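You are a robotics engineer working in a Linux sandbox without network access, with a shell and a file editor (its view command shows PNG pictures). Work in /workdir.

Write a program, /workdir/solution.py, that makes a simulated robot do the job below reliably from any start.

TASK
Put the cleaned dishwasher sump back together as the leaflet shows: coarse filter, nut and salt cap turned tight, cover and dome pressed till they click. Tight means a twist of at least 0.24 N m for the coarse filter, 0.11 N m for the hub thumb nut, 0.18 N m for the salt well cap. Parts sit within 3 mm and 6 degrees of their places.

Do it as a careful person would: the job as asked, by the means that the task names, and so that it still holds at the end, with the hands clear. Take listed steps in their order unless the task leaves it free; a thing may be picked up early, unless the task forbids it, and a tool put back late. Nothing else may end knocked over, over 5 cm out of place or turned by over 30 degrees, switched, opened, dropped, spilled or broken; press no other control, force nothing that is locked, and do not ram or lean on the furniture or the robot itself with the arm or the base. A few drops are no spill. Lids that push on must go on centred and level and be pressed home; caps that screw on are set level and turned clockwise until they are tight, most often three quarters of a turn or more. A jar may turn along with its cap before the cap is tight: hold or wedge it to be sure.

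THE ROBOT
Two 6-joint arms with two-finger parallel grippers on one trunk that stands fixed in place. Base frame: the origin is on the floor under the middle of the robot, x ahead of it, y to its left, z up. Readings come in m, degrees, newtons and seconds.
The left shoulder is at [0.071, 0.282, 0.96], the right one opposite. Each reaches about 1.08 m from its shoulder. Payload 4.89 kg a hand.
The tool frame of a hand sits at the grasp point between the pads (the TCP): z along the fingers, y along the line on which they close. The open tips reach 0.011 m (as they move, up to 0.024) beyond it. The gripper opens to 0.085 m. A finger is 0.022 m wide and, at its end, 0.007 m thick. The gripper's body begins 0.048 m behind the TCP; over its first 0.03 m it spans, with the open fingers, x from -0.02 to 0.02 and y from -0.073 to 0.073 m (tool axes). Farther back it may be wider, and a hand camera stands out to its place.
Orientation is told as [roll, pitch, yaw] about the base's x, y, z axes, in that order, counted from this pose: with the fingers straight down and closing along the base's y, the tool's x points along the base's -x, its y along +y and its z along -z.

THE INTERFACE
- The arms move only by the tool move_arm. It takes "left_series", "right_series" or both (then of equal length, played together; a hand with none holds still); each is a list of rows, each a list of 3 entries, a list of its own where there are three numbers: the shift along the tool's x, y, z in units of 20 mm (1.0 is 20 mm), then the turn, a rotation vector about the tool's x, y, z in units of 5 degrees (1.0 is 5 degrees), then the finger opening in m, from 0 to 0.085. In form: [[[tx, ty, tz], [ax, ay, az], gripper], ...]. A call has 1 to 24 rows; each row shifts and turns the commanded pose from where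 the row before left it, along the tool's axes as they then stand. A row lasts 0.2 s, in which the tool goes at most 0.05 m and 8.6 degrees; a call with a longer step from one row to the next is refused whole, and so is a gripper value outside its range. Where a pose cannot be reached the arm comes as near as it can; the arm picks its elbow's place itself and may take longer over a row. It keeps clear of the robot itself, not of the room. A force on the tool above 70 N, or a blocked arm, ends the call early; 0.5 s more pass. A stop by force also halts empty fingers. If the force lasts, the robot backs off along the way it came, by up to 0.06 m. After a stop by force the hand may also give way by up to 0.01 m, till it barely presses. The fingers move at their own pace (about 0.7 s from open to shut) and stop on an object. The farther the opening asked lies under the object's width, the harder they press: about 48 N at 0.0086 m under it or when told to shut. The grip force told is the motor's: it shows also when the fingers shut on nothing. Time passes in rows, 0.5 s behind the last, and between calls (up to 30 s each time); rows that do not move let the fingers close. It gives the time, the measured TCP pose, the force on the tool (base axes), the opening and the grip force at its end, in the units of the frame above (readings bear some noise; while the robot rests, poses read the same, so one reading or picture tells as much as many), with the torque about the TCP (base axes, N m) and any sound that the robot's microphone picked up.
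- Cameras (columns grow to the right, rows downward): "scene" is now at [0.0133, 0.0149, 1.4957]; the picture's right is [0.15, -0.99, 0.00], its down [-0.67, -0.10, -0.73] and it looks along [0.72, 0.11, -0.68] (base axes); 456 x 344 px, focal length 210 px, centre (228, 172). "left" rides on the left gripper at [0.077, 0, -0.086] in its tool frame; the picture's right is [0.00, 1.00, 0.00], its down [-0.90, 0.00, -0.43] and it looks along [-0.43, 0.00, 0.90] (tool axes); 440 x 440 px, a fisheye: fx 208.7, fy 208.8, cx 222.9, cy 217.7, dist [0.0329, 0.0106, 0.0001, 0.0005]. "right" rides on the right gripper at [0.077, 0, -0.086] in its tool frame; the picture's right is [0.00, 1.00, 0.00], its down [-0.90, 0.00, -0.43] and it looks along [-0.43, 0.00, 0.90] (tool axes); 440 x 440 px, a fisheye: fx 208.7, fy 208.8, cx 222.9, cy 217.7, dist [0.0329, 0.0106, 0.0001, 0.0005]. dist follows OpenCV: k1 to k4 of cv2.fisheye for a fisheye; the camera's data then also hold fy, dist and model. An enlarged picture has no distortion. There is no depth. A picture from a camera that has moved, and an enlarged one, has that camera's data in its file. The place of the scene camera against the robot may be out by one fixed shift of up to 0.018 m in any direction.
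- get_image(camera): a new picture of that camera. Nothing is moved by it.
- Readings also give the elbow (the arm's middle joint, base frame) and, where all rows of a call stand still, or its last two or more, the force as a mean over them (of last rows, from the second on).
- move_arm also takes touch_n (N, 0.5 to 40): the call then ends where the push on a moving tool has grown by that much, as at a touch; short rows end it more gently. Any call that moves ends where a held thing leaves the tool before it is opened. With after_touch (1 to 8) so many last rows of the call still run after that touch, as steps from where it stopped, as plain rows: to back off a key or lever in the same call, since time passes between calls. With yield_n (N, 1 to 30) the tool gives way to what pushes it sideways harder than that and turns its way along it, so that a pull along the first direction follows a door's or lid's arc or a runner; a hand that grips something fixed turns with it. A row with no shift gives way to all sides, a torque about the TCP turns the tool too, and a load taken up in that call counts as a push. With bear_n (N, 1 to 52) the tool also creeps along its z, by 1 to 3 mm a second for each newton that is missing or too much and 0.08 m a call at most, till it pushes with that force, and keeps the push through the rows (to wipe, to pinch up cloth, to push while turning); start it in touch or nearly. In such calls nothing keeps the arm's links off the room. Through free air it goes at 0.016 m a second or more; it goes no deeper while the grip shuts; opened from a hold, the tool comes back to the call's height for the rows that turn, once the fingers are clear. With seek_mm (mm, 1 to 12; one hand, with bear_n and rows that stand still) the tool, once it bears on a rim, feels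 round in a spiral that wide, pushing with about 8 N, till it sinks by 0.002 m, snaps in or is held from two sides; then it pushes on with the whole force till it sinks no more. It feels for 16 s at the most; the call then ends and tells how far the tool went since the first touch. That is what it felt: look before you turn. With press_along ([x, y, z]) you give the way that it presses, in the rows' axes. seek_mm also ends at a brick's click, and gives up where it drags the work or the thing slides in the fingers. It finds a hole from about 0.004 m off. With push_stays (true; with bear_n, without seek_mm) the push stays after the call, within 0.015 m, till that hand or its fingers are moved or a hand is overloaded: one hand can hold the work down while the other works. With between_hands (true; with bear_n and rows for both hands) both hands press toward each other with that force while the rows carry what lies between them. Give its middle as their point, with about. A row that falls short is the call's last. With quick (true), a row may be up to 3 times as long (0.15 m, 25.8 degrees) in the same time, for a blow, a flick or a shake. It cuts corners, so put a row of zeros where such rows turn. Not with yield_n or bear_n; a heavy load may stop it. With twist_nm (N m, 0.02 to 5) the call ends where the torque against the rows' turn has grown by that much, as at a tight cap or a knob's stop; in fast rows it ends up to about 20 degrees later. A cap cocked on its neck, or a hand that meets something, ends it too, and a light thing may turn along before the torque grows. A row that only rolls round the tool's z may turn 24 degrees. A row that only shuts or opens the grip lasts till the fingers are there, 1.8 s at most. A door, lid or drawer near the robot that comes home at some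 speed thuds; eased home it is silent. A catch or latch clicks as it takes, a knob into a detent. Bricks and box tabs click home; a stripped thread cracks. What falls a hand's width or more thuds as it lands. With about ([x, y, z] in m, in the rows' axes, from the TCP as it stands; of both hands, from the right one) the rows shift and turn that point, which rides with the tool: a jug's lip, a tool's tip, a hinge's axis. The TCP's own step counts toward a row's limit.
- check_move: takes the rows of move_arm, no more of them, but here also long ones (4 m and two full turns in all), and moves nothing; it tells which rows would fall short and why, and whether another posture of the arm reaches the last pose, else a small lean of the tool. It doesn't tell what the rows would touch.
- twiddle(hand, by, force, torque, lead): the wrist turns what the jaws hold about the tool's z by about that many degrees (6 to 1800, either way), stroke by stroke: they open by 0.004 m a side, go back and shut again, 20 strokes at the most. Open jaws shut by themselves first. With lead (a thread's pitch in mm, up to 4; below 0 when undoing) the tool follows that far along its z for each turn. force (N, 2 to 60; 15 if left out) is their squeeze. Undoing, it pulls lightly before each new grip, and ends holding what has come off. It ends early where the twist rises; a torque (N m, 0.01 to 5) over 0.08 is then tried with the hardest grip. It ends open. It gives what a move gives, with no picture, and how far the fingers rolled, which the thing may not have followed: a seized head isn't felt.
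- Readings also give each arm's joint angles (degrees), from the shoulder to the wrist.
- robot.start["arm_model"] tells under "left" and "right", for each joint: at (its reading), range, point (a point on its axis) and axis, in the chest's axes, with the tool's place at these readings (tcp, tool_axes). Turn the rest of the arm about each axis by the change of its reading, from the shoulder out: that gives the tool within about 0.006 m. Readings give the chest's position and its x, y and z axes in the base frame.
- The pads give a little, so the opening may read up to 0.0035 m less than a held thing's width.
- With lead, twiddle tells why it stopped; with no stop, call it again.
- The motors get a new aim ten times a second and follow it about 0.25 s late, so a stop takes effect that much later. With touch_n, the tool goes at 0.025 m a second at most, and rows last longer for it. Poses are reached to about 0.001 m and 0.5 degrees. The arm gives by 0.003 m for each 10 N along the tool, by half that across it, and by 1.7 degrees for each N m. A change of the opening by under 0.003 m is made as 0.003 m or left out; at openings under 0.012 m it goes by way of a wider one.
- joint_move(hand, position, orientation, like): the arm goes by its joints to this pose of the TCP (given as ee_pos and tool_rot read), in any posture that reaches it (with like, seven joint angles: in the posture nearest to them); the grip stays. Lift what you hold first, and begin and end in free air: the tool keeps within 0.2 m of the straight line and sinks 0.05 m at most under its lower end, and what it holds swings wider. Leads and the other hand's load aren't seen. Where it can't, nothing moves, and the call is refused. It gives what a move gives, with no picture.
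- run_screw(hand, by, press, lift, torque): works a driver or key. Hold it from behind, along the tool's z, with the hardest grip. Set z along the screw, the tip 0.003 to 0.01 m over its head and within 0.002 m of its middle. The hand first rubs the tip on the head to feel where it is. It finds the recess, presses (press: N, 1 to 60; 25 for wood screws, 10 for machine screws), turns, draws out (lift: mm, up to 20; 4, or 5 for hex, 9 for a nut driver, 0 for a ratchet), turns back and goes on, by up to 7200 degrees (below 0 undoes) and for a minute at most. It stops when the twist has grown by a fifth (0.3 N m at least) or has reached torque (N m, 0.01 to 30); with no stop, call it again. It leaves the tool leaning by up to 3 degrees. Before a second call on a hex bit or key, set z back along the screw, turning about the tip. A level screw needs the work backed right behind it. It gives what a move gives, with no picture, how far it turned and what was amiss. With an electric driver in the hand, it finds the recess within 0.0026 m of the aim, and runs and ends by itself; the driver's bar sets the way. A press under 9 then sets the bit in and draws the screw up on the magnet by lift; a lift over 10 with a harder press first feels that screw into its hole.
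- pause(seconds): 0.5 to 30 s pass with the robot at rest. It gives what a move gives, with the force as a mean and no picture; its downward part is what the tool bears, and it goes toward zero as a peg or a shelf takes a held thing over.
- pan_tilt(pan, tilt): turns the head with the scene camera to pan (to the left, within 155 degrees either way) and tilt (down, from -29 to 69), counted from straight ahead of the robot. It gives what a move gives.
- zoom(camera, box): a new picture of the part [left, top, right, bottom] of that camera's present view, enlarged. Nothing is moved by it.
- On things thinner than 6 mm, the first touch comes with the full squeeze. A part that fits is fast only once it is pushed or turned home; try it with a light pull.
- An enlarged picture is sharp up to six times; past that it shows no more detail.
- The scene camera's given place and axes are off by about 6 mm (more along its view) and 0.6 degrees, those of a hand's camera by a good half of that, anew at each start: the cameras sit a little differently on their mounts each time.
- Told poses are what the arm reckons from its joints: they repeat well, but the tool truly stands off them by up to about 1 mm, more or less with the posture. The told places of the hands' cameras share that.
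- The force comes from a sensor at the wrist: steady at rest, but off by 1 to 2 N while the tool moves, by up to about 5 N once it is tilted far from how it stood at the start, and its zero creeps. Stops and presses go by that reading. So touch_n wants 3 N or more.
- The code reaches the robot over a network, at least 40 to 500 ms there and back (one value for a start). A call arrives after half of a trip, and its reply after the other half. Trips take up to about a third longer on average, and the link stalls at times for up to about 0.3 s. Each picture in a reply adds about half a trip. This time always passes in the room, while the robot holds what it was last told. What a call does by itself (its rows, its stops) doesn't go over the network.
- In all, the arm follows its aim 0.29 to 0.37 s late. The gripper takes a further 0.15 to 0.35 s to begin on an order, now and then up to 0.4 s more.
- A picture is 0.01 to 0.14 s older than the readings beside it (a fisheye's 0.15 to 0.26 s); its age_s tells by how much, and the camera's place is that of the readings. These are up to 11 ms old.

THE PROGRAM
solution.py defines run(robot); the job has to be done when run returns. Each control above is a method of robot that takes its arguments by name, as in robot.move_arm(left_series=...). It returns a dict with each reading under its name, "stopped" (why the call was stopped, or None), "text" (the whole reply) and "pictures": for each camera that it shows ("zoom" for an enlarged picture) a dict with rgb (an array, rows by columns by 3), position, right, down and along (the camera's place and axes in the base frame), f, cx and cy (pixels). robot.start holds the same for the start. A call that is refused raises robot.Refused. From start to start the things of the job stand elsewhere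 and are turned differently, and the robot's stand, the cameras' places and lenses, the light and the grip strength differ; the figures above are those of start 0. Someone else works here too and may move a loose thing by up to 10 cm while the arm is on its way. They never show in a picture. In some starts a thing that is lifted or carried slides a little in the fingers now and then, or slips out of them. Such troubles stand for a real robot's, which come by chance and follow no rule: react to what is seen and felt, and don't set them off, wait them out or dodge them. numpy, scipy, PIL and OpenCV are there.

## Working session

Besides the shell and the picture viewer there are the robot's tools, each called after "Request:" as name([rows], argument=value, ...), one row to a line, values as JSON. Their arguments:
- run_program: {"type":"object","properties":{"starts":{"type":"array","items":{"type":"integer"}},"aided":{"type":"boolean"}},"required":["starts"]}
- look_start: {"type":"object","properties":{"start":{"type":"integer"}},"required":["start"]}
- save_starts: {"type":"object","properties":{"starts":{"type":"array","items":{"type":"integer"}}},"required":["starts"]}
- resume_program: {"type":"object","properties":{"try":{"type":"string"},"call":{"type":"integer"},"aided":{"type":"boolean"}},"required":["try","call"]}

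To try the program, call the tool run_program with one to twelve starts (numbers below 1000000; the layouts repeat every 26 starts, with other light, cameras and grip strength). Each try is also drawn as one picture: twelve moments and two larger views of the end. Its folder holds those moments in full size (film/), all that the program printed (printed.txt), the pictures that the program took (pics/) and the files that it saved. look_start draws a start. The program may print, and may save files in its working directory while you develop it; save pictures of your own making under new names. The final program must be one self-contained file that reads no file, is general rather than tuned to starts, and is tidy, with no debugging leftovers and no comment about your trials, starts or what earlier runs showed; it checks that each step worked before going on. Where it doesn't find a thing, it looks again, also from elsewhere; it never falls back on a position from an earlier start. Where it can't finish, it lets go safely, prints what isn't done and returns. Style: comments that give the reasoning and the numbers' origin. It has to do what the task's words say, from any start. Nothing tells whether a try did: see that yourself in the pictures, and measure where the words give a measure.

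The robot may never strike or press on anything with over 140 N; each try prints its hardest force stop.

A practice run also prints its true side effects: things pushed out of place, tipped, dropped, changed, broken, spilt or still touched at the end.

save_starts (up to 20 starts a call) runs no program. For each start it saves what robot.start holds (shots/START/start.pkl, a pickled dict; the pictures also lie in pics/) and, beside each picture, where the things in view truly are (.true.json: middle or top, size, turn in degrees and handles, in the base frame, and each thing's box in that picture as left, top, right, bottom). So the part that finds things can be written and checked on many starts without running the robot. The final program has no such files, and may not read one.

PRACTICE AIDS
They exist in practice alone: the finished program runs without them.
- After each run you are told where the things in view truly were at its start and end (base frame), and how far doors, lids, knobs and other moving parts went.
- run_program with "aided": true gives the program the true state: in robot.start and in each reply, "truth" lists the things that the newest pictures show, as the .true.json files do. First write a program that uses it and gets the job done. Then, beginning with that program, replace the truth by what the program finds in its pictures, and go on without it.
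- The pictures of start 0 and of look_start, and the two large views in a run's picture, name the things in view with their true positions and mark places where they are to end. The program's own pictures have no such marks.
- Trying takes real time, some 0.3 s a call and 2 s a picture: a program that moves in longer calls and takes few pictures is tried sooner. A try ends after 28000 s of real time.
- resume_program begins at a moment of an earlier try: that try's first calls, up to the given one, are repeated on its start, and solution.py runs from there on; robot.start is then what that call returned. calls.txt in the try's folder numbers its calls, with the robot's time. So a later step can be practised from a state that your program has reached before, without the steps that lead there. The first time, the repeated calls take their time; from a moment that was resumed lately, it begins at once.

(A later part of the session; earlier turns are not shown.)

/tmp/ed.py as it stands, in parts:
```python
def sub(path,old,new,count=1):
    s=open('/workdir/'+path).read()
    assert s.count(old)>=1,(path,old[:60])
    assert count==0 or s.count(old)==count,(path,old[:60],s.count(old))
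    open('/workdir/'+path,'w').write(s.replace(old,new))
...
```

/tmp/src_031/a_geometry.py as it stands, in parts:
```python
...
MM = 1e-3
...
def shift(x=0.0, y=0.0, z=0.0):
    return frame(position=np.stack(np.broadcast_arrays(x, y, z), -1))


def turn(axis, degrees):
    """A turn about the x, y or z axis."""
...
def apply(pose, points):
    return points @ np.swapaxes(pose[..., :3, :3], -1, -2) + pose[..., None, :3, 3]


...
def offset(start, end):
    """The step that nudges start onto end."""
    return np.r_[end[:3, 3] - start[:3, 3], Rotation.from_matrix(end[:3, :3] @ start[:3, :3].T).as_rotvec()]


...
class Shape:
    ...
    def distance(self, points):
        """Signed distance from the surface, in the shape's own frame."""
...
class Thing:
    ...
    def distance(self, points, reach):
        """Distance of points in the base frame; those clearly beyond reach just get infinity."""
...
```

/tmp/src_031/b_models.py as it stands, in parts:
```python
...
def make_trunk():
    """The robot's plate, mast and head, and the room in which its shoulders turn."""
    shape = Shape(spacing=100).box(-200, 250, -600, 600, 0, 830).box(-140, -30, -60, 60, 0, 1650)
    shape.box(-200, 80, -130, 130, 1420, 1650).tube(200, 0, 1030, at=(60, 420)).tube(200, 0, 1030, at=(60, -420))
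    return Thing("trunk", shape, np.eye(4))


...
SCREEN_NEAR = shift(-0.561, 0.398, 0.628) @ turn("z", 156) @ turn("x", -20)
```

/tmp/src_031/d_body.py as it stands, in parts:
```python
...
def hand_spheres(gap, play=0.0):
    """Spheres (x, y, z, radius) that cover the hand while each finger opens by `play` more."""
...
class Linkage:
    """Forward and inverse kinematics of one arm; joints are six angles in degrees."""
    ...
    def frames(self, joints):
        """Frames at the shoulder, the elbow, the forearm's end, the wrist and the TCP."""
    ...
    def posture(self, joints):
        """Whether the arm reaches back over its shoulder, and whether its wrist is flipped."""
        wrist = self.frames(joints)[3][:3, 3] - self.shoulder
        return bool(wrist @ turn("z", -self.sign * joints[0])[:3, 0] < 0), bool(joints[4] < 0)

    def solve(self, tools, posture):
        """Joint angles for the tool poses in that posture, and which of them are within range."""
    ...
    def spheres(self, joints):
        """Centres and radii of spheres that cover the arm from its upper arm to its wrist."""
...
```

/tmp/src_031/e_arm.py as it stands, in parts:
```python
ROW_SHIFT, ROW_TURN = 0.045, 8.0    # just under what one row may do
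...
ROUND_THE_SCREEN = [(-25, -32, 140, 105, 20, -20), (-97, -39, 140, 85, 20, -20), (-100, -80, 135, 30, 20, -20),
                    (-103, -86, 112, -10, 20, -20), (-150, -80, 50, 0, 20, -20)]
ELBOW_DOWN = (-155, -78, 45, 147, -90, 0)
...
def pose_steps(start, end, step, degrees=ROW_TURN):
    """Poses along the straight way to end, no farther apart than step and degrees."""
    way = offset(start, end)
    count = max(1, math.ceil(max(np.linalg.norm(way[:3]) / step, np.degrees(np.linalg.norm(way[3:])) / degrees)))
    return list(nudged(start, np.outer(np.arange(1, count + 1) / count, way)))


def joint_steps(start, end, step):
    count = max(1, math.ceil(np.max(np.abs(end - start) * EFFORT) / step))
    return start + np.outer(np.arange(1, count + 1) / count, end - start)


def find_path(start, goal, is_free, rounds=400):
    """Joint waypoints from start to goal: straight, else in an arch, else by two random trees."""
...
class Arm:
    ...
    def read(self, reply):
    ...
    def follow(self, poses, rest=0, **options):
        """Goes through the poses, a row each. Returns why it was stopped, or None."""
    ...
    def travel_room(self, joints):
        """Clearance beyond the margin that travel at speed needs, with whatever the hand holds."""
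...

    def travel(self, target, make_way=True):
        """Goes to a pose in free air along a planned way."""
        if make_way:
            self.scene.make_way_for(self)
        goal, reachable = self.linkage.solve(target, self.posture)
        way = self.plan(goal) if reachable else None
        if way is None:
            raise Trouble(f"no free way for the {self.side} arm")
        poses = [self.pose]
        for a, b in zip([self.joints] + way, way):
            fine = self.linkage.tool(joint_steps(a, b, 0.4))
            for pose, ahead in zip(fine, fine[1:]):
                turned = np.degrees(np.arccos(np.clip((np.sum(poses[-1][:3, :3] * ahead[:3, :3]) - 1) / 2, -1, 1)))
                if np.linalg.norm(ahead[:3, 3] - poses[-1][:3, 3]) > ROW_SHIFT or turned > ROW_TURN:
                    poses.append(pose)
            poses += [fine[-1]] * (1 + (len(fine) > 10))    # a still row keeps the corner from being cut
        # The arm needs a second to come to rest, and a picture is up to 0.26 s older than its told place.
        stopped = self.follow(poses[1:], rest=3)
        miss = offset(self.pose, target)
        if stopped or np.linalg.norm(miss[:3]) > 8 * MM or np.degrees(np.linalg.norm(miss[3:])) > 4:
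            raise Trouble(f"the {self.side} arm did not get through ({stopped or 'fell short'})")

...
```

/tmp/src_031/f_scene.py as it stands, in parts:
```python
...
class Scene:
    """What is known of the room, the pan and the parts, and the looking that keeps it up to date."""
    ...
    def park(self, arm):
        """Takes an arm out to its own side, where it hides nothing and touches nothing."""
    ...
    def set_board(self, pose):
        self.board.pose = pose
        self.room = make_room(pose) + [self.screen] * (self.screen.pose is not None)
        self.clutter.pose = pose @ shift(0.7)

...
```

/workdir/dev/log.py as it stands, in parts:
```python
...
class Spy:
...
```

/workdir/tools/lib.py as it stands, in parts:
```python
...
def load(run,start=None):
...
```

```bash
cd /workdir; grep -n "joint_move" runs/031_start54/moves.txt | cut -c1-420 | head -30; grep -n "joint_move" runs/031_start58/moves.txt | cut -c1-420 | head -30; grep -n -i "force\b.*70\|above 70\|blocked\|leant" runs/031_start59/moves.txt | cut -c1-500
```

```text
182:252 joint_move left 0 {'hand': 'left', 'position': [0.3978557846729482, 0.5524739165168421, 1.2691914454301767], 'like': [-162.70000000000002, -78.08749999999999, 0.0, 71.425, 15.925, 67.41250000000001, -128.5375], 'orientation': [31.45052473679416, -2.1830548758727955, 28.979975421108495]} pos [0.3974, 0.5519, 1.2696] rot [31.4, -2.1, 29.1] j [-162.7, -78.0, 0.0, 71.4, 15.9, 67.6, -128.5] F [0.8, -2.2, -0.6] M [
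183:253 joint_move left 0 {'hand': 'left', 'position': [0.4364347268573297, 0.6165719740321954, 1.3834672842819797], 'like': [-161.60000000000002, -78.07499999999999, 0.0, 67.65, 34.650000000000006, 44.925000000000004, -110.17500000000001], 'orientation': [59.21419111300578, -13.010408214623629, 24.468352755984302]} pos [0.3297, 0.5092, 1.4113] rot [40.9, -7.3, 5.6] j [-135.5, -62.8, 0.0, 71.0, 38.6, 60.4, -119.0] F 
84:123 joint_move left 0 {'hand': 'left', 'position': [0.38332346291352226, 0.23263820532999635, 0.9823352242748237], 'like': [-7.866666666666666, -22.93333333333333, 0.0, 134.66666666666666, 110.73333333333333, 66.66666666666667, -6.199999999999999], 'orientation': [-23.310625697225813, -1.4565879793664114, 2.173630861484282]} pos [0.3836, 0.2327, 0.9827] rot [-23.0, -1.4, 2.2] j [-7.6, -22.8, 0.0, 134.5, 110.8, 67.
85:124 joint_move left 0 {'hand': 'left', 'position': [0.40359727358625525, 0.19811497848773066, 1.0344201271211362], 'like': [-16.433333333333334, -27.466666666666665, 0.0, 137.33333333333334, 107.86666666666666, 43.333333333333336, -13.1], 'orientation': [-46.23010676466945, -7.51400250968525, 7.407211697212683]} pos [0.4035, 0.198, 1.0346] rot [-46.2, -7.5, 7.2] j [-16.4, -27.4, 0.0, 137.2, 107.6, 43.4, -13.3] F [
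86:125 joint_move left 0 {'hand': 'left', 'position': [0.4330868915367574, 0.19520630015016532, 1.111396740628554], 'like': [-25.0, -32.0, 0.0, 140.0, 105.0, 20.0, -20.0], 'orientation': [-69.21208409574713, -15.769835699188825, 18.01826769762995]} pos [0.4327, 0.1956, 1.1113] rot [-69.2, -15.6, 18.0] j [-25.1, -32.0, 0.0, 139.8, 104.2, 20.0, -20.5] F [-0.5, 3.0, -0.4] M [-0.21, -0.14, 0.02] gap 0.085 0.0  
87:126 joint_move left 0 {'hand': 'left', 'position': [0.4648842545688473, 0.2730006038278846, 1.1110948118504114], 'like': [-37.083333333333336, -33.166666666666664, 0.0, 139.83333333333334, 101.0, 20.0, -20.416666666666668], 'orientation': [-69.51030063068234, -13.513051078472326, 30.03486703722684]} pos [0.4648, 0.2723, 1.1113] rot [-69.4, -13.6, 30.0] j [-37.0, -33.2, 0.0, 139.9, 101.4, 20.0, -20.1] F [0.4, 2.1, 
88:127 joint_move left 0 {'hand': 'left', 'position': [0.48105836596843843, 0.35389969348418215, 1.1105028255067633], 'like': [-49.06666666666667, -34.333333333333336, 0.0, 139.86666666666667, 97.8, 20.0, -20.333333333333332], 'orientation': [-69.77482584579946, -11.383682039043938, 42.10354328125849]} pos [0.4815, 0.3541, 1.11] rot [-69.9, -11.4, 42.1] j [-49.1, -34.2, 0.0, 139.8, 97.5, 19.9, -20.8] F [0.3, 3.2, -1.
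89:128 joint_move left 0 {'hand': 'left', 'position': [0.48144716694485723, 0.4352434780013271, 1.1099306067532055], 'like': [-61.050000000000004, -35.5, 0.0, 139.9, 94.6, 20.0, -20.25], 'orientation': [-70.03333191369852, -9.253832128408455, 54.161363042204364]} pos [0.4816, 0.4356, 1.1093] rot [-70.2, -9.0, 54.1] j [-61.1, -35.3, 0.0, 139.8, 93.9, 19.9, -20.8] F [0.1, 1.6, -1.9] M [-0.2, -0.31, -0.09] gap 0.085 0.0
90:129 joint_move left 0 {'hand': 'left', 'position': [0.4665447337024785, 0.5140462462416855, 1.1093813239058037], 'like': [-73.03333333333333, -36.666666666666664, 0.0, 139.93333333333334, 91.4, 20.0, -20.166666666666668], 'orientation': [-70.28665845779572, -7.123555427586024, 66.20878351152467]} pos [0.4668, 0.5141, 1.1092] rot [-70.2, -7.3, 66.1] j [-72.9, -36.6, 0.0, 139.9, 91.8, 20.1, -20.0] F [-0.6, 1.2, -3.1
91:130 joint_move left 0 {'hand': 'left', 'position': [0.4373857539226569, 0.5875411764506988, 1.1088580229956375], 'like': [-85.01666666666668, -37.833333333333336, 0.0, 139.96666666666667, 88.2, 20.0, -20.083333333333332], 'orientation': [-70.5355970265471, -4.992902363208448, 78.24618138329699]} pos [0.4373, 0.5878, 1.109] rot [-70.6, -5.1, 78.2] j [-85.1, -37.8, 0.0, 139.9, 88.0, 19.9, -20.4] F [0.0, 0.8, -2.2] M
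92:131 joint_move left 0 {'hand': 'left', 'position': [0.3954775238944548, 0.6532718642134603, 1.1083636229994787], 'like': [-97.0, -39.0, 0.0, 140.0, 85.0, 20.0, -20.0], 'orientation': [-70.78090078789069, -2.8619203395295525, 90.27385875538886]} pos [0.396, 0.6535, 1.1082] rot [-71.0, -2.9, 90.3] j [-97.0, -38.9, 0.0, 140.1, 85.2, 19.7, -20.0] F [-0.5, 0.8, -2.5] M [-0.01, -0.44, -0.07] gap 0.085 0.0  
93:132 joint_move left 0 {'hand': 'left', 'position': [0.399583378054028, 0.6072238024850448, 1.131165480582382], 'like': [-97.75, -49.175, 0.0, 138.825, 71.4, 19.775, -20.0], 'orientation': [-71.25662263051646, -0.6522467173784577, 91.10471392835508]} pos [0.3992, 0.6074, 1.1315] rot [-71.2, -0.7, 91.1] j [-97.9, -49.1, 0.0, 138.7, 70.9, 19.9, -20.5] F [-0.2, 1.1, -3.2] M [-0.03, -0.49, -0.13] gap 0.085 0.1  
94:133 joint_move left 0 {'hand': 'left', 'position': [0.4054609040095083, 0.5550063483394667, 1.1448651942882921], 'like': [-98.5, -59.45, 0.0, 137.55, 57.6, 19.85, -20.0], 'orientation': [-71.4472278691512, 1.590782877544632, 91.82826652049457]} pos [0.4054, 0.5551, 1.1447] rot [-71.3, 1.5, 92.1] j [-98.5, -59.7, 0.0, 137.7, 58.1, 19.9, -19.3] F [0.0, 1.0, -3.1] M [-0.02, -0.47, -0.11] gap 0.085 0.0  
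95:134 joint_move left 0 {'hand': 'left', 'position': [0.4133914733557196, 0.4991182058900148, 1.1485435251371945], 'like': [-99.25, -69.725, 0.0, 136.275, 43.8, 19.925, -20.0], 'orientation': [-71.64030492414922, 3.8335868427667616, 92.54148347384057]} pos [0.4133, 0.4993, 1.1484] rot [-71.9, 3.8, 92.5] j [-99.5, -31.5, 0.0, 142.2, 267.2, -19.8, 159.1] F [-0.5, 0.9, -2.3] M [-0.02, -0.4, -0.1] gap 0.085 0.0  
101:143 joint_move left 0 {'hand': 'left', 'position': [0.42784457635650774, 0.451064433195447, 1.2095245545653701], 'like': [-90.1875, -31.5625, 0.0, 141.92499999999998, 246.92499999999998, -14.825000000000001, 136.7125], 'orientation': [-79.29070441197734, 1.099648901051386, 80.08146777081294]} pos [0.4275, 0.451, 1.2093] rot [-79.2, 1.1, 80.2] j [-90.5, -31.9, 0.0, 142.1, 246.4, -15.1, 136.3] F [-0.6, 1.9, -3.5] M
102:144 joint_move left 0 {'hand': 'left', 'position': [0.48304360112268596, 0.26351303707354334, 1.1664552342573606], 'like': [-34.3125, -31.9375, 0.0, 140.275, 125.275, 15.024999999999995, 2.3874999999999886], 'orientation': [-75.14899105643731, -14.630659986693573, 34.95200696444281]} pos [0.4827, 0.2632, 1.1659] rot [-75.2, -14.4, 35.0] j [-34.3, -32.0, 0.0, 140.4, 125.2, 15.0, 2.5] F [-0.3, 2.8, -1.0] M [-0.2, -
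103:145 joint_move left 0 {'hand': 'left', 'position': [0.4330868915367574, 0.19520630015016532, 1.111396740628554], 'like': [-25.0, -32.0, 0.0, 140.0, 105.0, 19.999999999999996, -20.0], 'orientation': [-69.21208409574713, -15.769835699188825, 18.01826769762995]} pos [0.4324, 0.1947, 1.1114] rot [-69.1, -15.9, 18.1] j [-25.0, -32.2, 0.0, 140.2, 105.5, 20.1, -19.6] F [0.5, 3.1, -0.4] M [-0.21, -0.08, -0.11] gap 0.085 
104:146 joint_move left 0 {'hand': 'left', 'position': [0.46465658824424005, 0.2725527906120301, 1.110468601150895], 'like': [-37.0, -33.333333333333336, 0.0, 140.16666666666666, 102.08333333333333, 20.083333333333336, -19.666666666666668], 'orientation': [-69.37534296466032, -13.710732367436423, 30.168172812959877]} pos [0.4651, 0.2725, 1.1104] rot [-69.4, -13.8, 29.9] j [-37.0, -33.1, 0.0, 139.9, 101.5, 20.0, -20.5
105:147 joint_move left 0 {'hand': 'left', 'position': [0.4809878276611597, 0.35356450298373965, 1.109936375846523], 'like': [-49.0, -34.46666666666667, 0.0, 140.13333333333333, 98.66666666666667, 20.066666666666666, -19.733333333333334], 'orientation': [-69.66042855090191, -11.54102607207299, 42.20943826519644]} pos [0.4812, 0.3535, 1.1101] rot [-69.8, -11.8, 42.0] j [-49.0, -34.4, 0.0, 140.1, 98.4, 20.0, -20.3] F [
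106:148 joint_move left 0 {'hand': 'left', 'position': [0.4814631345083874, 0.435029951529061, 1.10945618956878], 'like': [-61.0, -35.6, 0.0, 140.1, 95.25, 20.05, -19.8], 'orientation': [-69.94274389860642, -9.371247090927895, 54.24039917658618]} pos [0.4819, 0.4345, 1.1091] rot [-70.1, -9.1, 54.1] j [-60.9, -35.4, 0.0, 140.0, 95.0, 19.9, -20.0] F [-0.9, 2.3, -2.4] M [-0.29, -0.4, -0.12] gap 0.085 0.0  
107:149 joint_move left 0 {'hand': 'left', 'position': [0.46658852729950295, 0.5139390480119291, 1.1090317159588308], 'like': [-73.0, -36.733333333333334, 0.0, 140.06666666666666, 91.83333333333333, 20.033333333333335, -19.866666666666667], 'orientation': [-70.2230868001799, -7.201440686040802, 66.26133421731237]} pos [0.4665, 0.5144, 1.109] rot [-70.5, -7.0, 66.2] j [-73.1, -36.6, 0.0, 140.0, 90.9, 19.8, -20.7] F [0
108:150 joint_move left 0 {'hand': 'left', 'position': [0.43741699351069563, 0.5875079498499932, 1.1086664342848591], 'like': [-85.0, -37.86666666666667, 0.0, 140.03333333333333, 88.41666666666666, 20.016666666666666, -19.933333333333334], 'orientation': [-70.50222402798143, -5.031650749777793, 78.27244472775624]} pos [0.4371, 0.5878, 1.1086] rot [-70.4, -4.9, 78.3] j [-85.0, -37.8, 0.0, 139.9, 88.2, 20.1, -19.9] F [
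109:151 joint_move left 0 {'hand': 'left', 'position': [0.3954775238944548, 0.6532718642134603, 1.1083636229994787], 'like': [-97.0, -39.0, 0.0, 140.0, 85.0, 20.0, -20.0], 'orientation': [-70.78090078789069, -2.8619203395295525, 90.27385875538886]} pos [0.3957, 0.6539, 1.1083] rot [-70.8, -2.7, 90.2] j [-96.9, -38.8, 0.0, 139.9, 85.1, 20.0, -19.9] F [-0.1, 1.6, -2.7] M [-0.05, -0.44, -0.19] gap 0.085 0.0  
110:152 joint_move left 0 {'hand': 'left', 'position': [0.39949701017778894, 0.6068158727188832, 1.1312506290859952], 'like': [-97.67500000000001, -49.099999999999994, 0.0, 138.675, 71.32499999999999, 20.0, -19.924999999999997], 'orientation': [-71.04463016534639, -0.5564511561395646, 90.98124575132827]} pos [0.3993, 0.6064, 1.1309] rot [-71.1, -0.7, 91.1] j [-97.8, -49.3, 0.0, 138.8, 71.2, 19.9, -20.1] F [-0.6, 0.9,
111:153 joint_move left 0 {'hand': 'left', 'position': [0.4053783395162923, 0.5545834583031631, 1.1449613031593349], 'like': [-98.45, -59.4, 0.0, 137.45, 57.55, 20.0, -19.95], 'orientation': [-71.30717484937834, 1.6545281886942589, 91.74566168482369]} pos [0.4047, 0.554, 1.1452] rot [-71.3, 1.4, 91.9] j [-98.9, -59.8, 0.0, 137.3, 56.6, 20.1, -20.7] F [-0.6, 1.0, -3.6] M [-0.03, -0.57, -0.12] gap 0.085 0.0  
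112:154 joint_move left 0 {'hand': 'left', 'position': [0.41333827892472474, 0.4988292600396512, 1.1485997832068293], 'like': [-99.225, -69.7, 0.0, 136.225, 43.775, 20.0, -19.975], 'orientation': [-71.57092841381186, 3.8653991479044962, 92.50000889890542]} pos [0.4136, 0.4986, 1.1484] rot [-71.6, 3.9, 92.5] j [-99.0, -31.4, 0.0, 141.7, 268.0, -19.9, 160.6] F [-0.7, 0.8, -2.6] M [-0.02, -0.45, -0.07] gap 0.085 0.1  
118:163 joint_move left 0 {'hand': 'left', 'position': [0.42797936989576285, 0.44897731874958796, 1.2097327395762607], 'like': [-89.75, -31.474999999999998, 0.0, 141.48749999999998, 247.625, -14.912499999999998, 138.025], 'orientation': [-79.03970816690101, 1.3658747363769934, 79.83645697683062]} pos [0.4279, 0.4489, 1.2101] rot [-78.8, 1.1, 79.9] j [-89.7, -31.5, 0.0, 141.1, 248.0, -15.0, 138.6] F [-0.9, 2.4, -2.9] 
119:164 joint_move left 0 {'hand': 'left', 'position': [0.4830883586336042, 0.2631819814098029, 1.1671761738890771], 'like': [-34.25, -31.925, 0.0, 140.2125, 125.375, 15.012500000000003, 2.5749999999999886], 'orientation': [-75.17566056729031, -14.59926347636789, 34.93904068327819]} pos [0.4832, 0.2634, 1.1668] rot [-75.3, -14.6, 35.0] j [-34.3, -31.9, 0.0, 140.4, 125.9, 14.9, 2.8] F [0.0, 2.7, -1.1] M [-0.21, -0.19,
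120:165 joint_move left 0 {'hand': 'left', 'position': [0.4330868915367574, 0.19520630015016532, 1.111396740628554], 'like': [-25.0, -32.0, 0.0, 140.0, 105.0, 20.0, -20.0], 'orientation': [-69.21208409574713, -15.769835699188825, 18.01826769762995]} pos [0.4331, 0.1952, 1.1119] rot [-69.3, -16.0, 18.3] j [-25.0, -32.2, 0.0, 140.3, 105.9, 19.9, -19.3] F [0.6, 3.5, -0.8] M [-0.25, -0.1, -0.13] gap 0.085 0.1  
121:166 joint_move left 0 {'hand': 'left', 'position': [0.4650274895971326, 0.27253081462233414, 1.1109881412649836], 'like': [-37.0, -33.333333333333336, 0.0, 140.25, 102.41666666666667, 19.916666666666664, -19.416666666666668], 'orientation': [-69.53628562910595, -13.744456343288128, 30.30503109423334]} pos [0.4656, 0.2725, 1.1108] rot [-69.8, -13.6, 30.5] j [-37.0, -33.2, 0.0, 140.4, 102.8, 19.7, -19.2] F [-0.4, 2
122:167 joint_move left 0 {'hand': 'left', 'position': [0.4813096160199257, 0.3536410889019015, 1.1103344709826708], 'like': [-49.0, -34.46666666666667, 0.0, 140.20000000000002, 98.93333333333334, 19.933333333333334, -19.533333333333335], 'orientation': [-69.78482726780258, -11.567566536477338, 42.3182817406786]} pos [0.4811, 0.3542, 1.1104] rot [-70.0, -11.5, 42.4] j [-49.2, -34.5, 0.0, 140.2, 98.3, 19.8, -20.0] F [
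123:168 joint_move left 0 {'hand': 'left', 'position': [0.48170251438505385, 0.4351638338513329, 1.1097407567921656], 'like': [-61.0, -35.6, 0.0, 140.15, 95.45, 19.95, -19.65], 'orientation': [-70.03280840995454, -9.390824164274914, 54.32167132876135]} pos [0.4824, 0.4348, 1.1095] rot [-70.0, -9.2, 54.3] j [-60.8, -35.5, 0.0, 140.2, 95.9, 20.0, -19.1] F [-0.7, 2.0, -1.9] M [-0.24, -0.34, -0.09] gap 0.085 0.1  
45:73 move_arm left 13 {'touch_n': 5.0} pos [0.7881, 0.1153, 0.821] rot [0.0, 7.8, -14.5] j [13.0, 54.0, 0.0, 56.2, 102.4, 90.2, -1.4] F [-0.2, 0.3, -0.9] M [-0.03, -0.01, 0.01] gap 0.0116 22.6 stopped in row 9 (left hand): the force on the tool changed by as much as was asked; the commanded pose now lies on the row's line, as far along as the tool got left joints allow a turn about the tool's z of: [170.0, -170.0] | stopped in row 9 (left hand): the force on the tool changed by as much as was a
47:75 move_arm left 4 {'touch_n': 5.0} pos [0.79, 0.1143, 0.8144] rot [0.0, 8.1, -13.9] j [13.0, 54.8, 0.0, 55.6, 102.4, 90.1, -0.9] F [-0.6, 0.2, 0.7] M [-0.03, -0.09, 0.0] gap 0.0116 21.9 stopped in row 4 (left hand): the force on the tool changed by as much as was asked; the commanded pose now lies on the row's line, as far along as the tool got left joints allow a turn about the tool's z of: [170.0, -170.0] | stopped in row 4 (left hand): the force on the tool changed by as much as was asked
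79:117 move_arm left 7 {'touch_n': 5.0} pos [0.7874, 0.1149, 0.8255] rot [0.0, 0.1, -14.7] j [13.0, 49.6, 0.0, 65.8, 115.3, 90.0, -1.7] F [-0.7, 0.8, 1.3] M [-0.09, -0.08, 0.0] gap 0.0 35.9 stopped in row 7 (left hand): the force on the tool changed by as much as was asked; the commanded pose now lies on the row's line, as far along as the tool got left joints allow a turn about the tool's z of: [170.0, -170.0] | stopped in row 7 (left hand): the force on the tool changed by as much as was asked
167:232 move_arm left 3 {'seek_mm': 4, 'bear_n': 8} pos [0.788, 0.0576, 0.8416] rot [0.3, 65.4, 90.1] j [0.7, 54.2, 0.0, 79.0, 134.2, 24.6, 91.3] F [0.0, 1.6, 0.8] M [0.07, 0.05, -0.06] gap 0.0528 18.0 stopped in row 3 (left hand): the force on the tool passed its limit at 70 N (the readings are from after the stop); the commanded pose is now the measured one left joints allow a turn about the tool's z of: [260.0, -80.0] | the left tool went since the first touch: [-0.0012, -0.0006, -0.0284] | s
168:233 move_arm left 6 {'touch_n': 5.0} pos [0.7884, 0.0574, 0.8401] rot [0.3, 65.5, 90.1] j [0.7, 54.3, 0.0, 78.9, 134.2, 24.5, 91.2] F [0.7, 2.0, 1.1] M [0.0, 0.02, -0.06] gap 0.0528 18.0 stopped in row 3 (left hand): the force on the tool changed by as much as was asked; the commanded pose now lies on the row's line, as far along as the tool got left joints allow a turn about the tool's z of: [260.0, -80.0] | stops so far: 1, the hardest at 70 N | stopped in row 3 (left hand): the force on t
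211:286 move_arm right 14 {'touch_n': 5.0} pos [0.9137, 0.154, 0.8928] rot [-1.3, -41.9, 31.1] j [25.9, 71.0, 0.0, 32.6, 145.5, 87.9, -3.9] F [3.2, 0.4, 1.9] M [-0.09, 0.43, 0.09] gap 0.0239 17.3 stopped in row 14 (right hand): the force on the tool changed by as much as was asked; the commanded pose now lies on the row's line, as far along as the tool got right joints allow a turn about the tool's z of: [180.0, -170.0] | stops so far: 1, the hardest at 70 N | stopped in row 14 (right hand): the
248:342 move_arm right 17 {'touch_n': 5.0} pos [0.7757, -0.0404, 0.8528] rot [-0.1, -0.1, 15.6] j [18.4, 50.9, 0.0, 58.9, 109.9, 90.1, 2.9] F [0.9, 0.0, 1.1] M [0.01, 0.07, 0.01] gap 0.0068 17.8 stopped in row 8 (right hand): the force on the tool changed by as much as was asked; the commanded pose now lies on the row's line, as far along as the tool got right joints allow a turn about the tool's z of: [170.0, -170.0] | stops so far: 1, the hardest at 70 N | stopped in row 8 (right hand): the fo
257:353 move_arm right 16 {'touch_n': 5.0} pos [0.7839, -0.065, 0.8535] rot [-0.3, 0.2, 15.2] j [16.6, 50.4, 0.0, 59.7, 109.9, 90.2, 1.5] F [-0.4, -1.0, 0.8] M [0.15, -0.01, 0.01] gap 0.0511 0.1 stopped in row 9 (right hand): the force on the tool changed by as much as was asked; the commanded pose now lies on the row's line, as far along as the tool got right joints allow a turn about the tool's z of: [170.0, -170.0] | stops so far: 1, the hardest at 70 N | stopped in row 9 (right hand): the fo
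280:384 move_arm right 17 {'touch_n': 5.0} pos [0.8921, -0.07, 0.8443] rot [-0.2, -8.0, 15.2] j [14.3, 62.7, 0.0, 39.8, 110.5, 90.1, -0.9] F [1.1, -0.7, 1.2] M [0.11, 0.19, 0.04] gap 0.0293 16.7 stopped in row 16 (right hand): the force on the tool changed by as much as was asked; the commanded pose now lies on the row's line, as far along as the tool got right joints allow a turn about the tool's z of: [170.0, -170.0] | stops so far: 1, the hardest at 70 N | stopped in row 16 (right hand): the 
303:415 move_arm right 14 {'touch_n': 5.0} pos [0.7836, -0.0646, 0.8524] rot [-0.1, -7.9, 15.4] j [16.7, 47.0, 0.0, 69.0, 123.8, 90.2, 1.3] F [1.3, -0.9, 0.9] M [0.12, 0.14, 0.03] gap 0.0576 16.2 stopped in row 9 (right hand): the force on the tool changed by as much as was asked; the commanded pose now lies on the row's line, as far along as the tool got right joints allow a turn about the tool's z of: [170.0, -170.0] | stops so far: 1, the hardest at 70 N | stopped in row 9 (right hand): the f
389:521 move_arm right 17 {'touch_n': 5.0} pos [0.8924, -0.0702, 0.8523] rot [0.0, -7.9, 15.2] j [14.2, 62.3, 0.0, 39.3, 109.6, 89.9, -1.0] F [1.6, -1.1, 1.5] M [0.14, 0.14, 0.03] gap 0.0435 17.6 stopped in row 16 (right hand): the force on the tool changed by as much as was asked; the commanded pose now lies on the row's line, as far along as the tool got right joints allow a turn about the tool's z of: [170.0, -170.0] | stops so far: 1, the hardest at 70 N | stopped in row 16 (right hand): the
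398:532 move_arm right 7 {'touch_n': 5.0} pos [0.8979, -0.0693, 0.864] rot [0.2, -8.0, 15.0] j [14.1, 63.0, 0.0, 36.4, 107.4, 89.6, -0.9] F [0.8, -0.6, 1.5] M [0.09, 0.17, 0.02] gap 0.0 35.6 stopped in row 7 (right hand): the force on the tool changed by as much as was asked; the commanded pose now lies on the row's line, as far along as the tool got right joints allow a turn about the tool's z of: [170.0, -170.0] | stops so far: 1, the hardest at 70 N | stopped in row 7 (right hand): the force 
421:563 move_arm right 24 {'touch_n': 5.0} pos [0.8749, 0.0289, 0.8672] rot [-0.2, -16.2, 16.2] j [21.0, 62.2, 0.0, 40.6, 118.9, 91.5, 4.6] F [1.6, -0.8, 1.1] M [0.12, 0.16, 0.06] gap 0.0308 17.0 stopped in row 24 (right hand): the force on the tool changed by as much as was asked; the commanded pose now lies on the row's line, as far along as the tool got right joints allow a turn about the tool's z of: [170.0, -180.0] | stops so far: 1, the hardest at 70 N | stopped in row 24 (right hand): the
446:597 move_arm right 20 {'touch_n': 5.0} pos [0.8774, 0.0279, 0.9043] rot [0.0, -15.9, 69.4] j [17.2, 64.3, 0.0, 29.2, 103.4, 77.5, -51.2] F [3.5, -0.4, -0.3] M [0.11, 0.11, -0.01] gap 0.0401 17.7 stopped in row 6 (right hand): the force on the tool changed by as much as was asked; the commanded pose now lies on the row's line, as far along as the tool got right joints allow a turn about the tool's z of: [220.0, -120.0] | stops so far: 1, the hardest at 70 N | stopped in row 6 (right hand): th
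448:599 move_arm right 2 {'touch_n': 5.0} pos [0.8776, 0.0262, 0.8761] rot [0.6, -16.1, 70.5] j [16.9, 65.3, 0.0, 31.2, 105.8, 76.8, -52.6] F [0.5, -1.1, 1.6] M [0.13, 0.12, 0.01] gap 0.0391 17.2 stopped in row 2 (right hand): the force on the tool changed by as much as was asked; the commanded pose now lies on the row's line, as far along as the tool got right joints allow a turn about the tool's z of: [220.0, -120.0] | stops so far: 1, the hardest at 70 N | stopped in row 2 (right hand): the f
474:634 move_arm left 20 {'touch_n': 5.0} pos [0.8793, 0.0303, 0.8749] rot [-0.1, -7.8, -76.4] j [15.1, 65.3, 0.0, 28.9, 98.0, 83.1, -61.1] F [-1.7, 1.7, 0.2] M [-0.26, -0.23, 0.03] gap 0.0395 17.6 stopped in row 20 (left hand): the force on the tool changed by as much as was asked; the commanded pose now lies on the row's line, as far along as the tool got left joints allow a turn about the tool's z of: [110.0, -230.0] | stops so far: 1, the hardest at 70 N | stopped in row 20 (left hand): the 
497:665 move_arm left 12 {'touch_n': 5.0} pos [0.8779, 0.03, 0.9079] rot [0.3, -8.0, -13.9] j [17.2, 61.5, 0.0, 32.8, 102.2, 90.7, 3.2] F [-1.5, 2.0, -0.9] M [-0.27, -0.21, -0.02] gap 0.0319 17.7 stopped in row 4 (left hand): the force on the tool changed by as much as was asked; the commanded pose now lies on the row's line, as far along as the tool got left joints allow a turn about the tool's z of: [170.0, -170.0] | stops so far: 1, the hardest at 70 N | stopped in row 4 (left hand): the forc
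```

```bash
cd /workdir; grep "^25[0-6] " runs/031_start54/moves.txt | sed "s/{'hand.*'like'/like/; s/'orientation.*} pos/pos/" | cut -c1-700; echo; grep "^13[345] " runs/031_start58/moves.txt | sed "s/{'hand.*'like'/like/; s/'orientation.*} pos/pos/"| cut -c1-900; grep "^25[2-4]\b" runs/031_start54/calls.txt | cut -c1-300; ls runs/031_start54 runs/031_start54/film
```

```text
250 move_arm right 24 {} pos [0.6011, -0.6207, 1.0214] rot [0.0, -0.2, 0.2] j [-33.8, 11.6, 0.0, 95.2, 106.9, 89.9, -34.0] F [0.4, -0.2, 0.5] M [0.03, 0.07, -0.01] gap 0.0609 0.1  right joints allow a turn about the tool's z of: [200.0, -140.0]
251 move_arm right 3 {} pos [0.6013, -0.6205, 1.0214] rot [0.0, -0.1, 0.3] j [-33.8, 11.6, 0.0, 95.2, 106.9, 89.9, -34.0] F [0.5, -0.2, 0.6] M [0.04, 0.07, -0.01] gap 0.0609 0.1  right joints allow a turn about the tool's z of: [200.0, -140.0]
252 joint_move left 0 like: [-162.70000000000002, -78.08749999999999, 0.0, 71.425, 15.925, 67.41250000000001, -128.5375], pos [0.3974, 0.5519, 1.2696] rot [31.4, -2.1, 29.1] j [-162.7, -78.0, 0.0, 71.4, 15.9, 67.6, -128.5] F [0.8, -2.2, -0.6] M [0.27, 0.14, -0.01] gap 0.0853 0.1  
253 joint_move left 0 like: [-161.60000000000002, -78.07499999999999, 0.0, 67.65, 34.650000000000006, 44.925000000000004, -110.17500000000001], pos [0.3297, 0.5092, 1.4113] rot [40.9, -7.3, 5.6] j [-135.5, -62.8, 0.0, 71.0, 38.6, 60.4, -119.0] F [1.6, -1.3, 0.5] M [0.07, 0.22, 0.18] gap 0.0853 0.1 stopped (left hand): the arm was blocked; the commanded pose is now the measured one the left forearm leant on something, up to 116 N | hardest press of base, trunk or arm so far: 81 N | stops so far: 1 | stopped (left hand): the arm was blocked; the commanded pose is now the measured one
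254 move_arm left 18 {} pos [0.3261, 0.5119, 1.4134] rot [41.0, -6.7, 6.1] j [-135.7, -62.6, 0.0, 70.9, 39.2, 61.0, -118.9] F [2.1, -1.2, 0.2] M [0.1, 0.26, 0.21] gap 0.0853 0.1 stopped in row 3 (left hand): the arm was blocked (forearm on something outside); the commanded pose is now the measured one left joints allow a turn about the tool's z of: [50.0, -290.0] | the left forearm leant on something, up to 27 N | hardest press of base, trunk or arm so far: 81 N | stops so far: 2 | stopped in row 3 (left hand): the arm was blocked (forearm on something outside); the commanded pose is now the measured one
255 move_arm left 20 {} pos [0.3255, 0.5143, 1.4149] rot [41.6, -6.5, 7.3] j [-136.7, -62.9, 0.0, 70.8, 39.6, 60.9, -118.5] F [2.0, -1.3, 0.0] M [0.12, 0.23, 0.2] gap 0.0853 0.0 stopped in row 3 (left hand): the arm was blocked; the commanded pose is now the measured one left joints allow a turn about the tool's z of: [50.0, -290.0] | the left forearm leant on something, up to 80 N | hardest press of base, trunk or arm so far: 81 N | stops so far: 3 | stopped in row 3 (left hand): the arm was blocked; the commanded pose is now the measured one
256 move_arm left 17 {} pos [0.3277, 0.5049, 1.4088] rot [41.6, -6.3, 7.4] j [-135.4, -63.9, 0.0, 71.5, 40.1, 61.8, -117.2] F [2.2, -0.8, 0.2] M [0.04, 0.26, 0.2] gap 0.0853 0.0 stopped in row 3 (left hand): the arm was blocked (forearm on something outside); the commanded pose is now the measured one left joints allow a turn about the tool's z of: [50.0, -290.0] | the left forearm leant on something, up to 62 N | hardest press of base, trunk or arm so far: 81 N | stops so far: 4 | stopped in row 3 (left hand): the arm was blocked (forearm on something outside); the commanded pose is now the measured one

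133 joint_move left 0 like: [-98.5, -59.45, 0.0, 137.55, 57.6, 19.85, -20.0], pos [0.4054, 0.5551, 1.1447] rot [-71.3, 1.5, 92.1] j [-98.5, -59.7, 0.0, 137.7, 58.1, 19.9, -19.3] F [0.0, 1.0, -3.1] M [-0.02, -0.47, -0.11] gap 0.085 0.0  
134 joint_move left 0 like: [-99.25, -69.725, 0.0, 136.275, 43.8, 19.925, -20.0], pos [0.4133, 0.4993, 1.1484] rot [-71.9, 3.8, 92.5] j [-99.5, -31.5, 0.0, 142.2, 267.2, -19.8, 159.1] F [-0.5, 0.9, -2.3] M [-0.02, -0.4, -0.1] gap 0.085 0.0  
135 move_arm right 18 {} pos [0.8889, -0.142, 0.999] rot [23.4, 7.5, -29.5] j [3.3, 50.0, 0.0, 43.9, 101.0, 66.5, 35.8] F [1.7, 0.2, -0.4] M [0.01, 0.22, 0.1] gap 0.0 36.5  right joints allow a turn about the tool's z of: [140.0, -210.0]
252 593.8 s joint_move
253 596.4 s joint_move
254 597.6 s move_arm
runs/031_start54:
calls.txt
film
film.png
log.pkl
moves.txt
pics
printed.txt
solution.py
trace.txt

runs/031_start54/film:
00_0s.png
01_33s.png
02_72s.png
03_93s.png
04_158s.png
05_207s.png
06_261s.png
07_328s.png
08_414s.png
09_485s.png
10_638s.png
11_765s.png
```

```bash
cd /workdir; cat tools/lib.py | head -60; cat tools/p4.py; grep -h "screen" runs/031_start5[48]/trace.txt | cut -c1-200; grep "^1 \|^2 " runs/031_start54/moves.txt | cut -c1-200
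```

```text
import pickle,sys,time,glob,json
exec(''.join(open(f).read() for f in sorted(glob.glob('/workdir/src/[a-z]_*.py'))))
np.set_printoptions(precision=2,suppress=True,linewidth=170)
class FakeRobot:
    def __init__(s,start): s.start=pickle.load(open(f'/workdir/shots/{start%26}/start.pkl','rb'))
def load(run,start=None):
    start=int(run.split('start')[1]) if start is None else start
    L=pickle.load(open(f'/workdir/runs/{run}/log.pkl','rb'))
    sc=Scene(FakeRobot(start if start%26<13 else 0)); arms={a.side:a for a in sc.arms}
    V=[]; files=sorted(glob.glob(f'/workdir/runs/{run}/pics/*_zoom.png'),key=lambda f:int(f.split('/')[-1].split('_')[0]))
    for d in L['views']:
        a=arms[d['side']]; a.pose,a.gap,a.bias=d['pose'],d['gap'],d.get('bias',np.eye(4))
        if 'rgb' not in d['picture']: d['picture']['rgb']=cv2.imread(files[len(V)])[:,:,::-1].copy()
        v=View(d['picture'],a); v.d=d; V.append(v)
    return L,sc,V
def draw(view,items,scale=1.0,tag=''):
    im=view.rgb[:,:,::-1].astype(float); im=np.clip((im/np.percentile(im,99.5))**0.8*255,0,255).astype(np.uint8).copy()
    im=cv2.resize(im,None,fx=scale,fy=scale,interpolation=cv2.INTER_CUBIC if scale>1 else cv2.INTER_AREA)
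    for thing,pose in items:
        if pose is None: continue
        eye=view.camera[:3,3]; p,t,w=thing.shape.outline(apply(inverse(pose),eye[None])); p=apply(pose,p[0]); ok=w[0]>0
        ok[ok]=~hidden(p[ok],eye,[Thing('',thing.shape,pose)])
        for u,v in (view.project(p[ok])+0.5)*scale-0.5:
            if abs(u)<5000 and abs(v)<5000: cv2.circle(im,(int(u*16),int(v*16)),10,(0,0,255),-1,cv2.LINE_AA,4)
    cv2.putText(im,str(tag),(5,18),0,0.55,(0,255,255),2)
    return im
def mont(T,cols,name='a'):
    h=max(t.shape[0] for t in T); w=max(t.shape[1] for t in T)
    T=[cv2.copyMakeBorder(t,0,h-t.shape[0],0,w-t.shape[1],0) for t in T]
    while len(T)%cols: T.append(T[0]*0)
    cv2.imwrite(f'/workdir/view/{name}.png',np.vstack([np.hstack(T[i:i+cols]) for i in range(0,len(T),cols)]))
def pp(p): return f"{p[:3,3]*1e3} yaw {heading(p):.2f} tilt {tilt(p):.2f}"
TN={'spray arm':'short spray arm'}
def prep(run):
    L,sc,V=load(run)
    for a in sc.arms: a.mount=L['mounts'][a.side]; a.cast=L['casts'][a.side]; a.calibrated=True
    sc.pan.pose=L['pan']; sc.screen.pose=L['board']@SCREEN_NEAR; sc.set_board(shift(*L['board'][:2,3],L['pan'][2,3])@turn('z',heading(L['board'])))
    return L,sc,V
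RUNS=['015_start26','015_start31','015_start36','015_start37','020_start38']
src=open('/workdir/tools/p1.py').read().split("if __name__")[0]; exec(src)
for n,stand in ((6,None),(2,None)):
    sc=truth_scene(n); left=sc.arms[1]; left.calibrated=False
    if stand: b=shift(*stand,.749); sc.screen.pose=b@SCREEN_NEAR; sc.set_board(b)
    sc.make_way_for=lambda a:None
    r=sc.arms[0]; r.pose=shift(.6,-.62,1.02)@FINGERS_DOWN; r.joints=r.linkage.solve(r.pose,r.posture)[0]
    W=[]
    def ask(c,**k):
        W.append(k['like']); left.joints=np.delete(k['like'],2); left.posture=left.linkage.posture(left.joints); left.pose=left.linkage.tool(left.joints); return {'stopped':None}
    left.ask=ask; left.read=lambda r:None
    t=time.time(); print(n,stand,'forward',sc.comes_forward(left),f'{time.time()-t:.0f}s')
    def trav(tool,**k): 
        g=left.linkage.solve(tool,left.posture)[0]; print('  park',g,tool[:3,3],left.plan(g) is not None)
    left.travel=trav
    sc.park(left)
    t=time.time()
    try: left.turn_elbow_down()
    except Trouble as e: print(e)
    print(f'{time.time()-t:.0f}s',len(W),left.posture); left.parked=False; sc.park(left)
    if stand is None:
        for p in sc.parts:
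            if p.pose is not None and p.centre()[1]>0.1:
                t=time.time()
                try: c=plan_fetch(sc,p,left); print('  ',p.name,p.centre(),f'{c.cost:.1f}',len(c.start.grasps),gdesc(c.start.grasps[c.index],p),pp(c.end.pose),left.linkage.solve(c.start.best_tool(left,c.index),left.posture)[0],f'{time.time()-t:.0f}s')
                except Trouble as e: print('  ',e,p.centre())
[23 64s v11 c28] screen [-561.83  400.71  628.  ] yaw 156.0 tilt 20.0
[26 84s v13 c31] screen [-558.87  402.17  628.  ] yaw 156.0 tilt 20.0
1 move_arm right 11 {} pos [0.6399, -0.0997, 1.1396] rot [-0.2, -0.1, 0.0] j [17.3, 21.7, 0.0, 64.3, 86.2, 90.2, 17.3] F [0.3, -0.8, -0.4] M [0.11, 0.04, -0.01] gap 0.0853 0.1  right joints allow a tu
```

```bash
cd /workdir; cat > tools/k1.py <<'E'
exec(open('/workdir/tools/lib.py').read())
L=Linkage('left'); hand=hand_spheres(0.085); hand=hand[hand[:,3]>9*MM]
def own(j):
    j=np.array([j],float); links,th=L.spheres(j)
    ends=np.concatenate([apply(L.tool(j),hand[:,:3]),links[:,-2:]],1)
    ap=np.linalg.norm(ends[:,:,None]-links[:,None,:17],axis=3)-th[:17]-np.r_[hand[:,3],th[-2:]][:,None]
    i,k=np.unravel_index(ap[0].argmin(),ap[0].shape)
    tr=(make_trunk().distance(links[:,3:],0.3)-th[3:]).min()
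    w=L.frames(j)[3][0,:3,3]-L.shoulder
    return f'{ap.min()*1e3:.0f} end{i}/{len(hand)} link{k} hand-only {ap[0,:-2].min()*1e3:.0f} trunk {tr*1e3:.0f} away {np.hypot(*w[:2])*1e3:.0f}'
for t,j in (('ok',[-162.7,-78.1,71.4,15.9,67.4,-128.5]),('NO',[-161.6,-78.07,67.65,34.65,44.9,-110.2]),('ok',[-98.5,-59.45,137.55,57.6,19.85,-20]),('NO',[-99.25,-69.7,136.3,43.8,19.9,-20]),('ok',[-25,-32,140,105,20,-20]),('ok',[-99.5,-31.5,142.2,267.2,-19.8,159.1])):
    print(t,j,own(j))
tool=L.tool(np.array([-161.6,-78.07,67.65,34.65,44.9,-110.2]))
for p in ((0,0),(0,1),(1,0),(1,1)): print(p,L.solve(tool,p))
for n in (2,6):
    s=pickle.load(open(f'shots/{n}/start.pkl','rb')); print(n,s['left_joint angles'],s['left_ee_pos'],s['right_ee_pos'])
E
python tools/k1.py
```

```text
ok [-162.7, -78.1, 71.4, 15.9, 67.4, -128.5] 86 end23/23 link16 hand-only 104 trunk 157 away 393
NO [-161.6, -78.07, 67.65, 34.65, 44.9, -110.2] 86 end23/23 link16 hand-only 125 trunk 157 away 437
ok [-98.5, -59.45, 137.55, 57.6, 19.85, -20] 87 end23/23 link16 hand-only 141 trunk 81 away 174
NO [-99.25, -69.7, 136.3, 43.8, 19.9, -20] 84 end23/23 link16 hand-only 138 trunk 88 away 144
ok [-25, -32, 140, 105, 20, -20] 88 end23/23 link16 hand-only 146 trunk 56 away 281
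ok [-99.5, -31.5, 142.2, 267.2, -19.8, 159.1] 25 end23/23 link14 hand-only 71 trunk 61 away 144
(0, 0) (array([-17.3 ,  -7.65,  79.6 ,  72.82, 150.09,  14.05]), np.False_)
(0, 1) (array([ -17.3 ,   21.2 ,   46.39,  248.45, -150.09, -165.95]), np.False_)
(1, 0) (array([-161.6 ,  -78.07,   67.65,   34.65,   44.9 , -110.2 ]), np.True_)
(1, 1) (array([-161.6 ,  -58.3 ,   60.66,  227.43,  -44.9 ,   69.8 ]), np.True_)
2 [-21.0, -29.7, 0.0, 130.9, 101.2, 90.0, -21.0] [0.3641, 0.393, 1.0112] [0.6759, -0.4125, 1.0119]
6 [-148.5, -78.2, 0.0, 42.0, -36.2, 90.0, -148.6] [0.5973, 0.2478, 1.1207] [0.6697, -0.3283, 1.0202]
```

```bash
cd /workdir; cat > /tmp/e.py <<'E'
exec(open('/workdir/tools/ed.py').read())
P='/workdir/src/e_arm.py'
sub(P,'''        poses = [self.pose]
        for a, b in zip([self.joints] + way, way):
            fine = self.linkage.tool(joint_steps(a, b, 0.4))
            for pose, ahead in zip(fine, fine[1:]):
                turned = np.degrees(np.arccos(np.clip((np.sum(poses[-1][:3, :3] * ahead[:3, :3]) - 1) / 2, -1, 1)))
                if np.linalg.norm(ahead[:3, 3] - poses[-1][:3, 3]) > ROW_SHIFT or turned > ROW_TURN:
                    poses.append(pose)
            poses += [fine[-1]] * (1 + (len(fine) > 10))    # a still row keeps the corner from being cut
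        # The arm needs a second to come to rest, and a picture is up to 0.26 s older than its told place.
        stopped = self.follow(poses[1:], rest=3)
''','''        # The arm needs a second to come to rest, and a picture is up to 0.26 s older than its told place.
        stopped = self.follow(self.poses_along(way), rest=3)
''')
sub(P,'''    def travel(self, target, make_way=True):
''','''    def poses_along(self, way):
        """Tool poses, a row apart, that take the joints through these waypoints."""
        poses = [self.pose]
        for a, b in zip([self.joints] + way, way):
            fine = self.linkage.tool(joint_steps(a, b, 0.4))
            for pose, ahead in zip(fine, fine[1:]):
                turned = np.degrees(np.arccos(np.clip((np.sum(poses[-1][:3, :3] * ahead[:3, :3]) - 1) / 2, -1, 1)))
                if np.linalg.norm(ahead[:3, 3] - poses[-1][:3, 3]) > ROW_SHIFT or turned > ROW_TURN:
                    poses.append(pose)
            poses += [fine[-1]] * (1 + (len(fine) > 10))    # a still row keeps the corner from being cut
        return poses[1:]

    def travel(self, target, make_way=True):
''')
E
python /tmp/e.py
cat > dev/x2.py <<'E'
def run(robot):
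    sc=Scene(Spy(robot)); right,left=sc.arms
    j0=left.joints.copy(); back=left.posture[0]
    b=shift(.87,-.07,.749) if back else shift(.82,-.02,.749)
    sc.screen.pose=b@SCREEN_NEAR; sc.set_board(b); sc.screen_known=True; right.calibrated=True; sc.pan.pose=b@shift(0.027,0,0)@turn('z',-90)
    sc.park(right)
    print('start',j0)
    for goal in ROUND_THE_SCREEN*(not back)+[ELBOW_DOWN]:
        way=find_path(left.joints,np.array(goal,float),lambda j:left.travel_room(j)>=0.008)
        for joints in np.concatenate([joint_steps(a,b,16) for a,b in zip([left.joints]+way,way)]):
            t=left.linkage.tool(joints)
            s=left.follow(pose_steps(left.pose,t,0.04),rest=1)
            print(np.round(joints).astype(int),np.round(left.joints-joints).astype(int),np.round(offset(left.pose,t)[:3]*1e3).astype(int),(s or '')[:150])
            if s or np.abs(left.joints-joints)[:3].max()>12: return
E
./mk x2
```

```text
Traceback (most recent call last):
  File "/tmp/e.py", line 3, in <module>
    sub(P,'''        poses = [self.pose]
    ~~~^^^^^^^^^^^^^^^^^^^^^^^^^^^^^^^^^
  File "<string>", line 2, in sub
FileNotFoundError: [Errno 2] No such file or directory: '/workdir//workdir/src/e_arm.py'
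```

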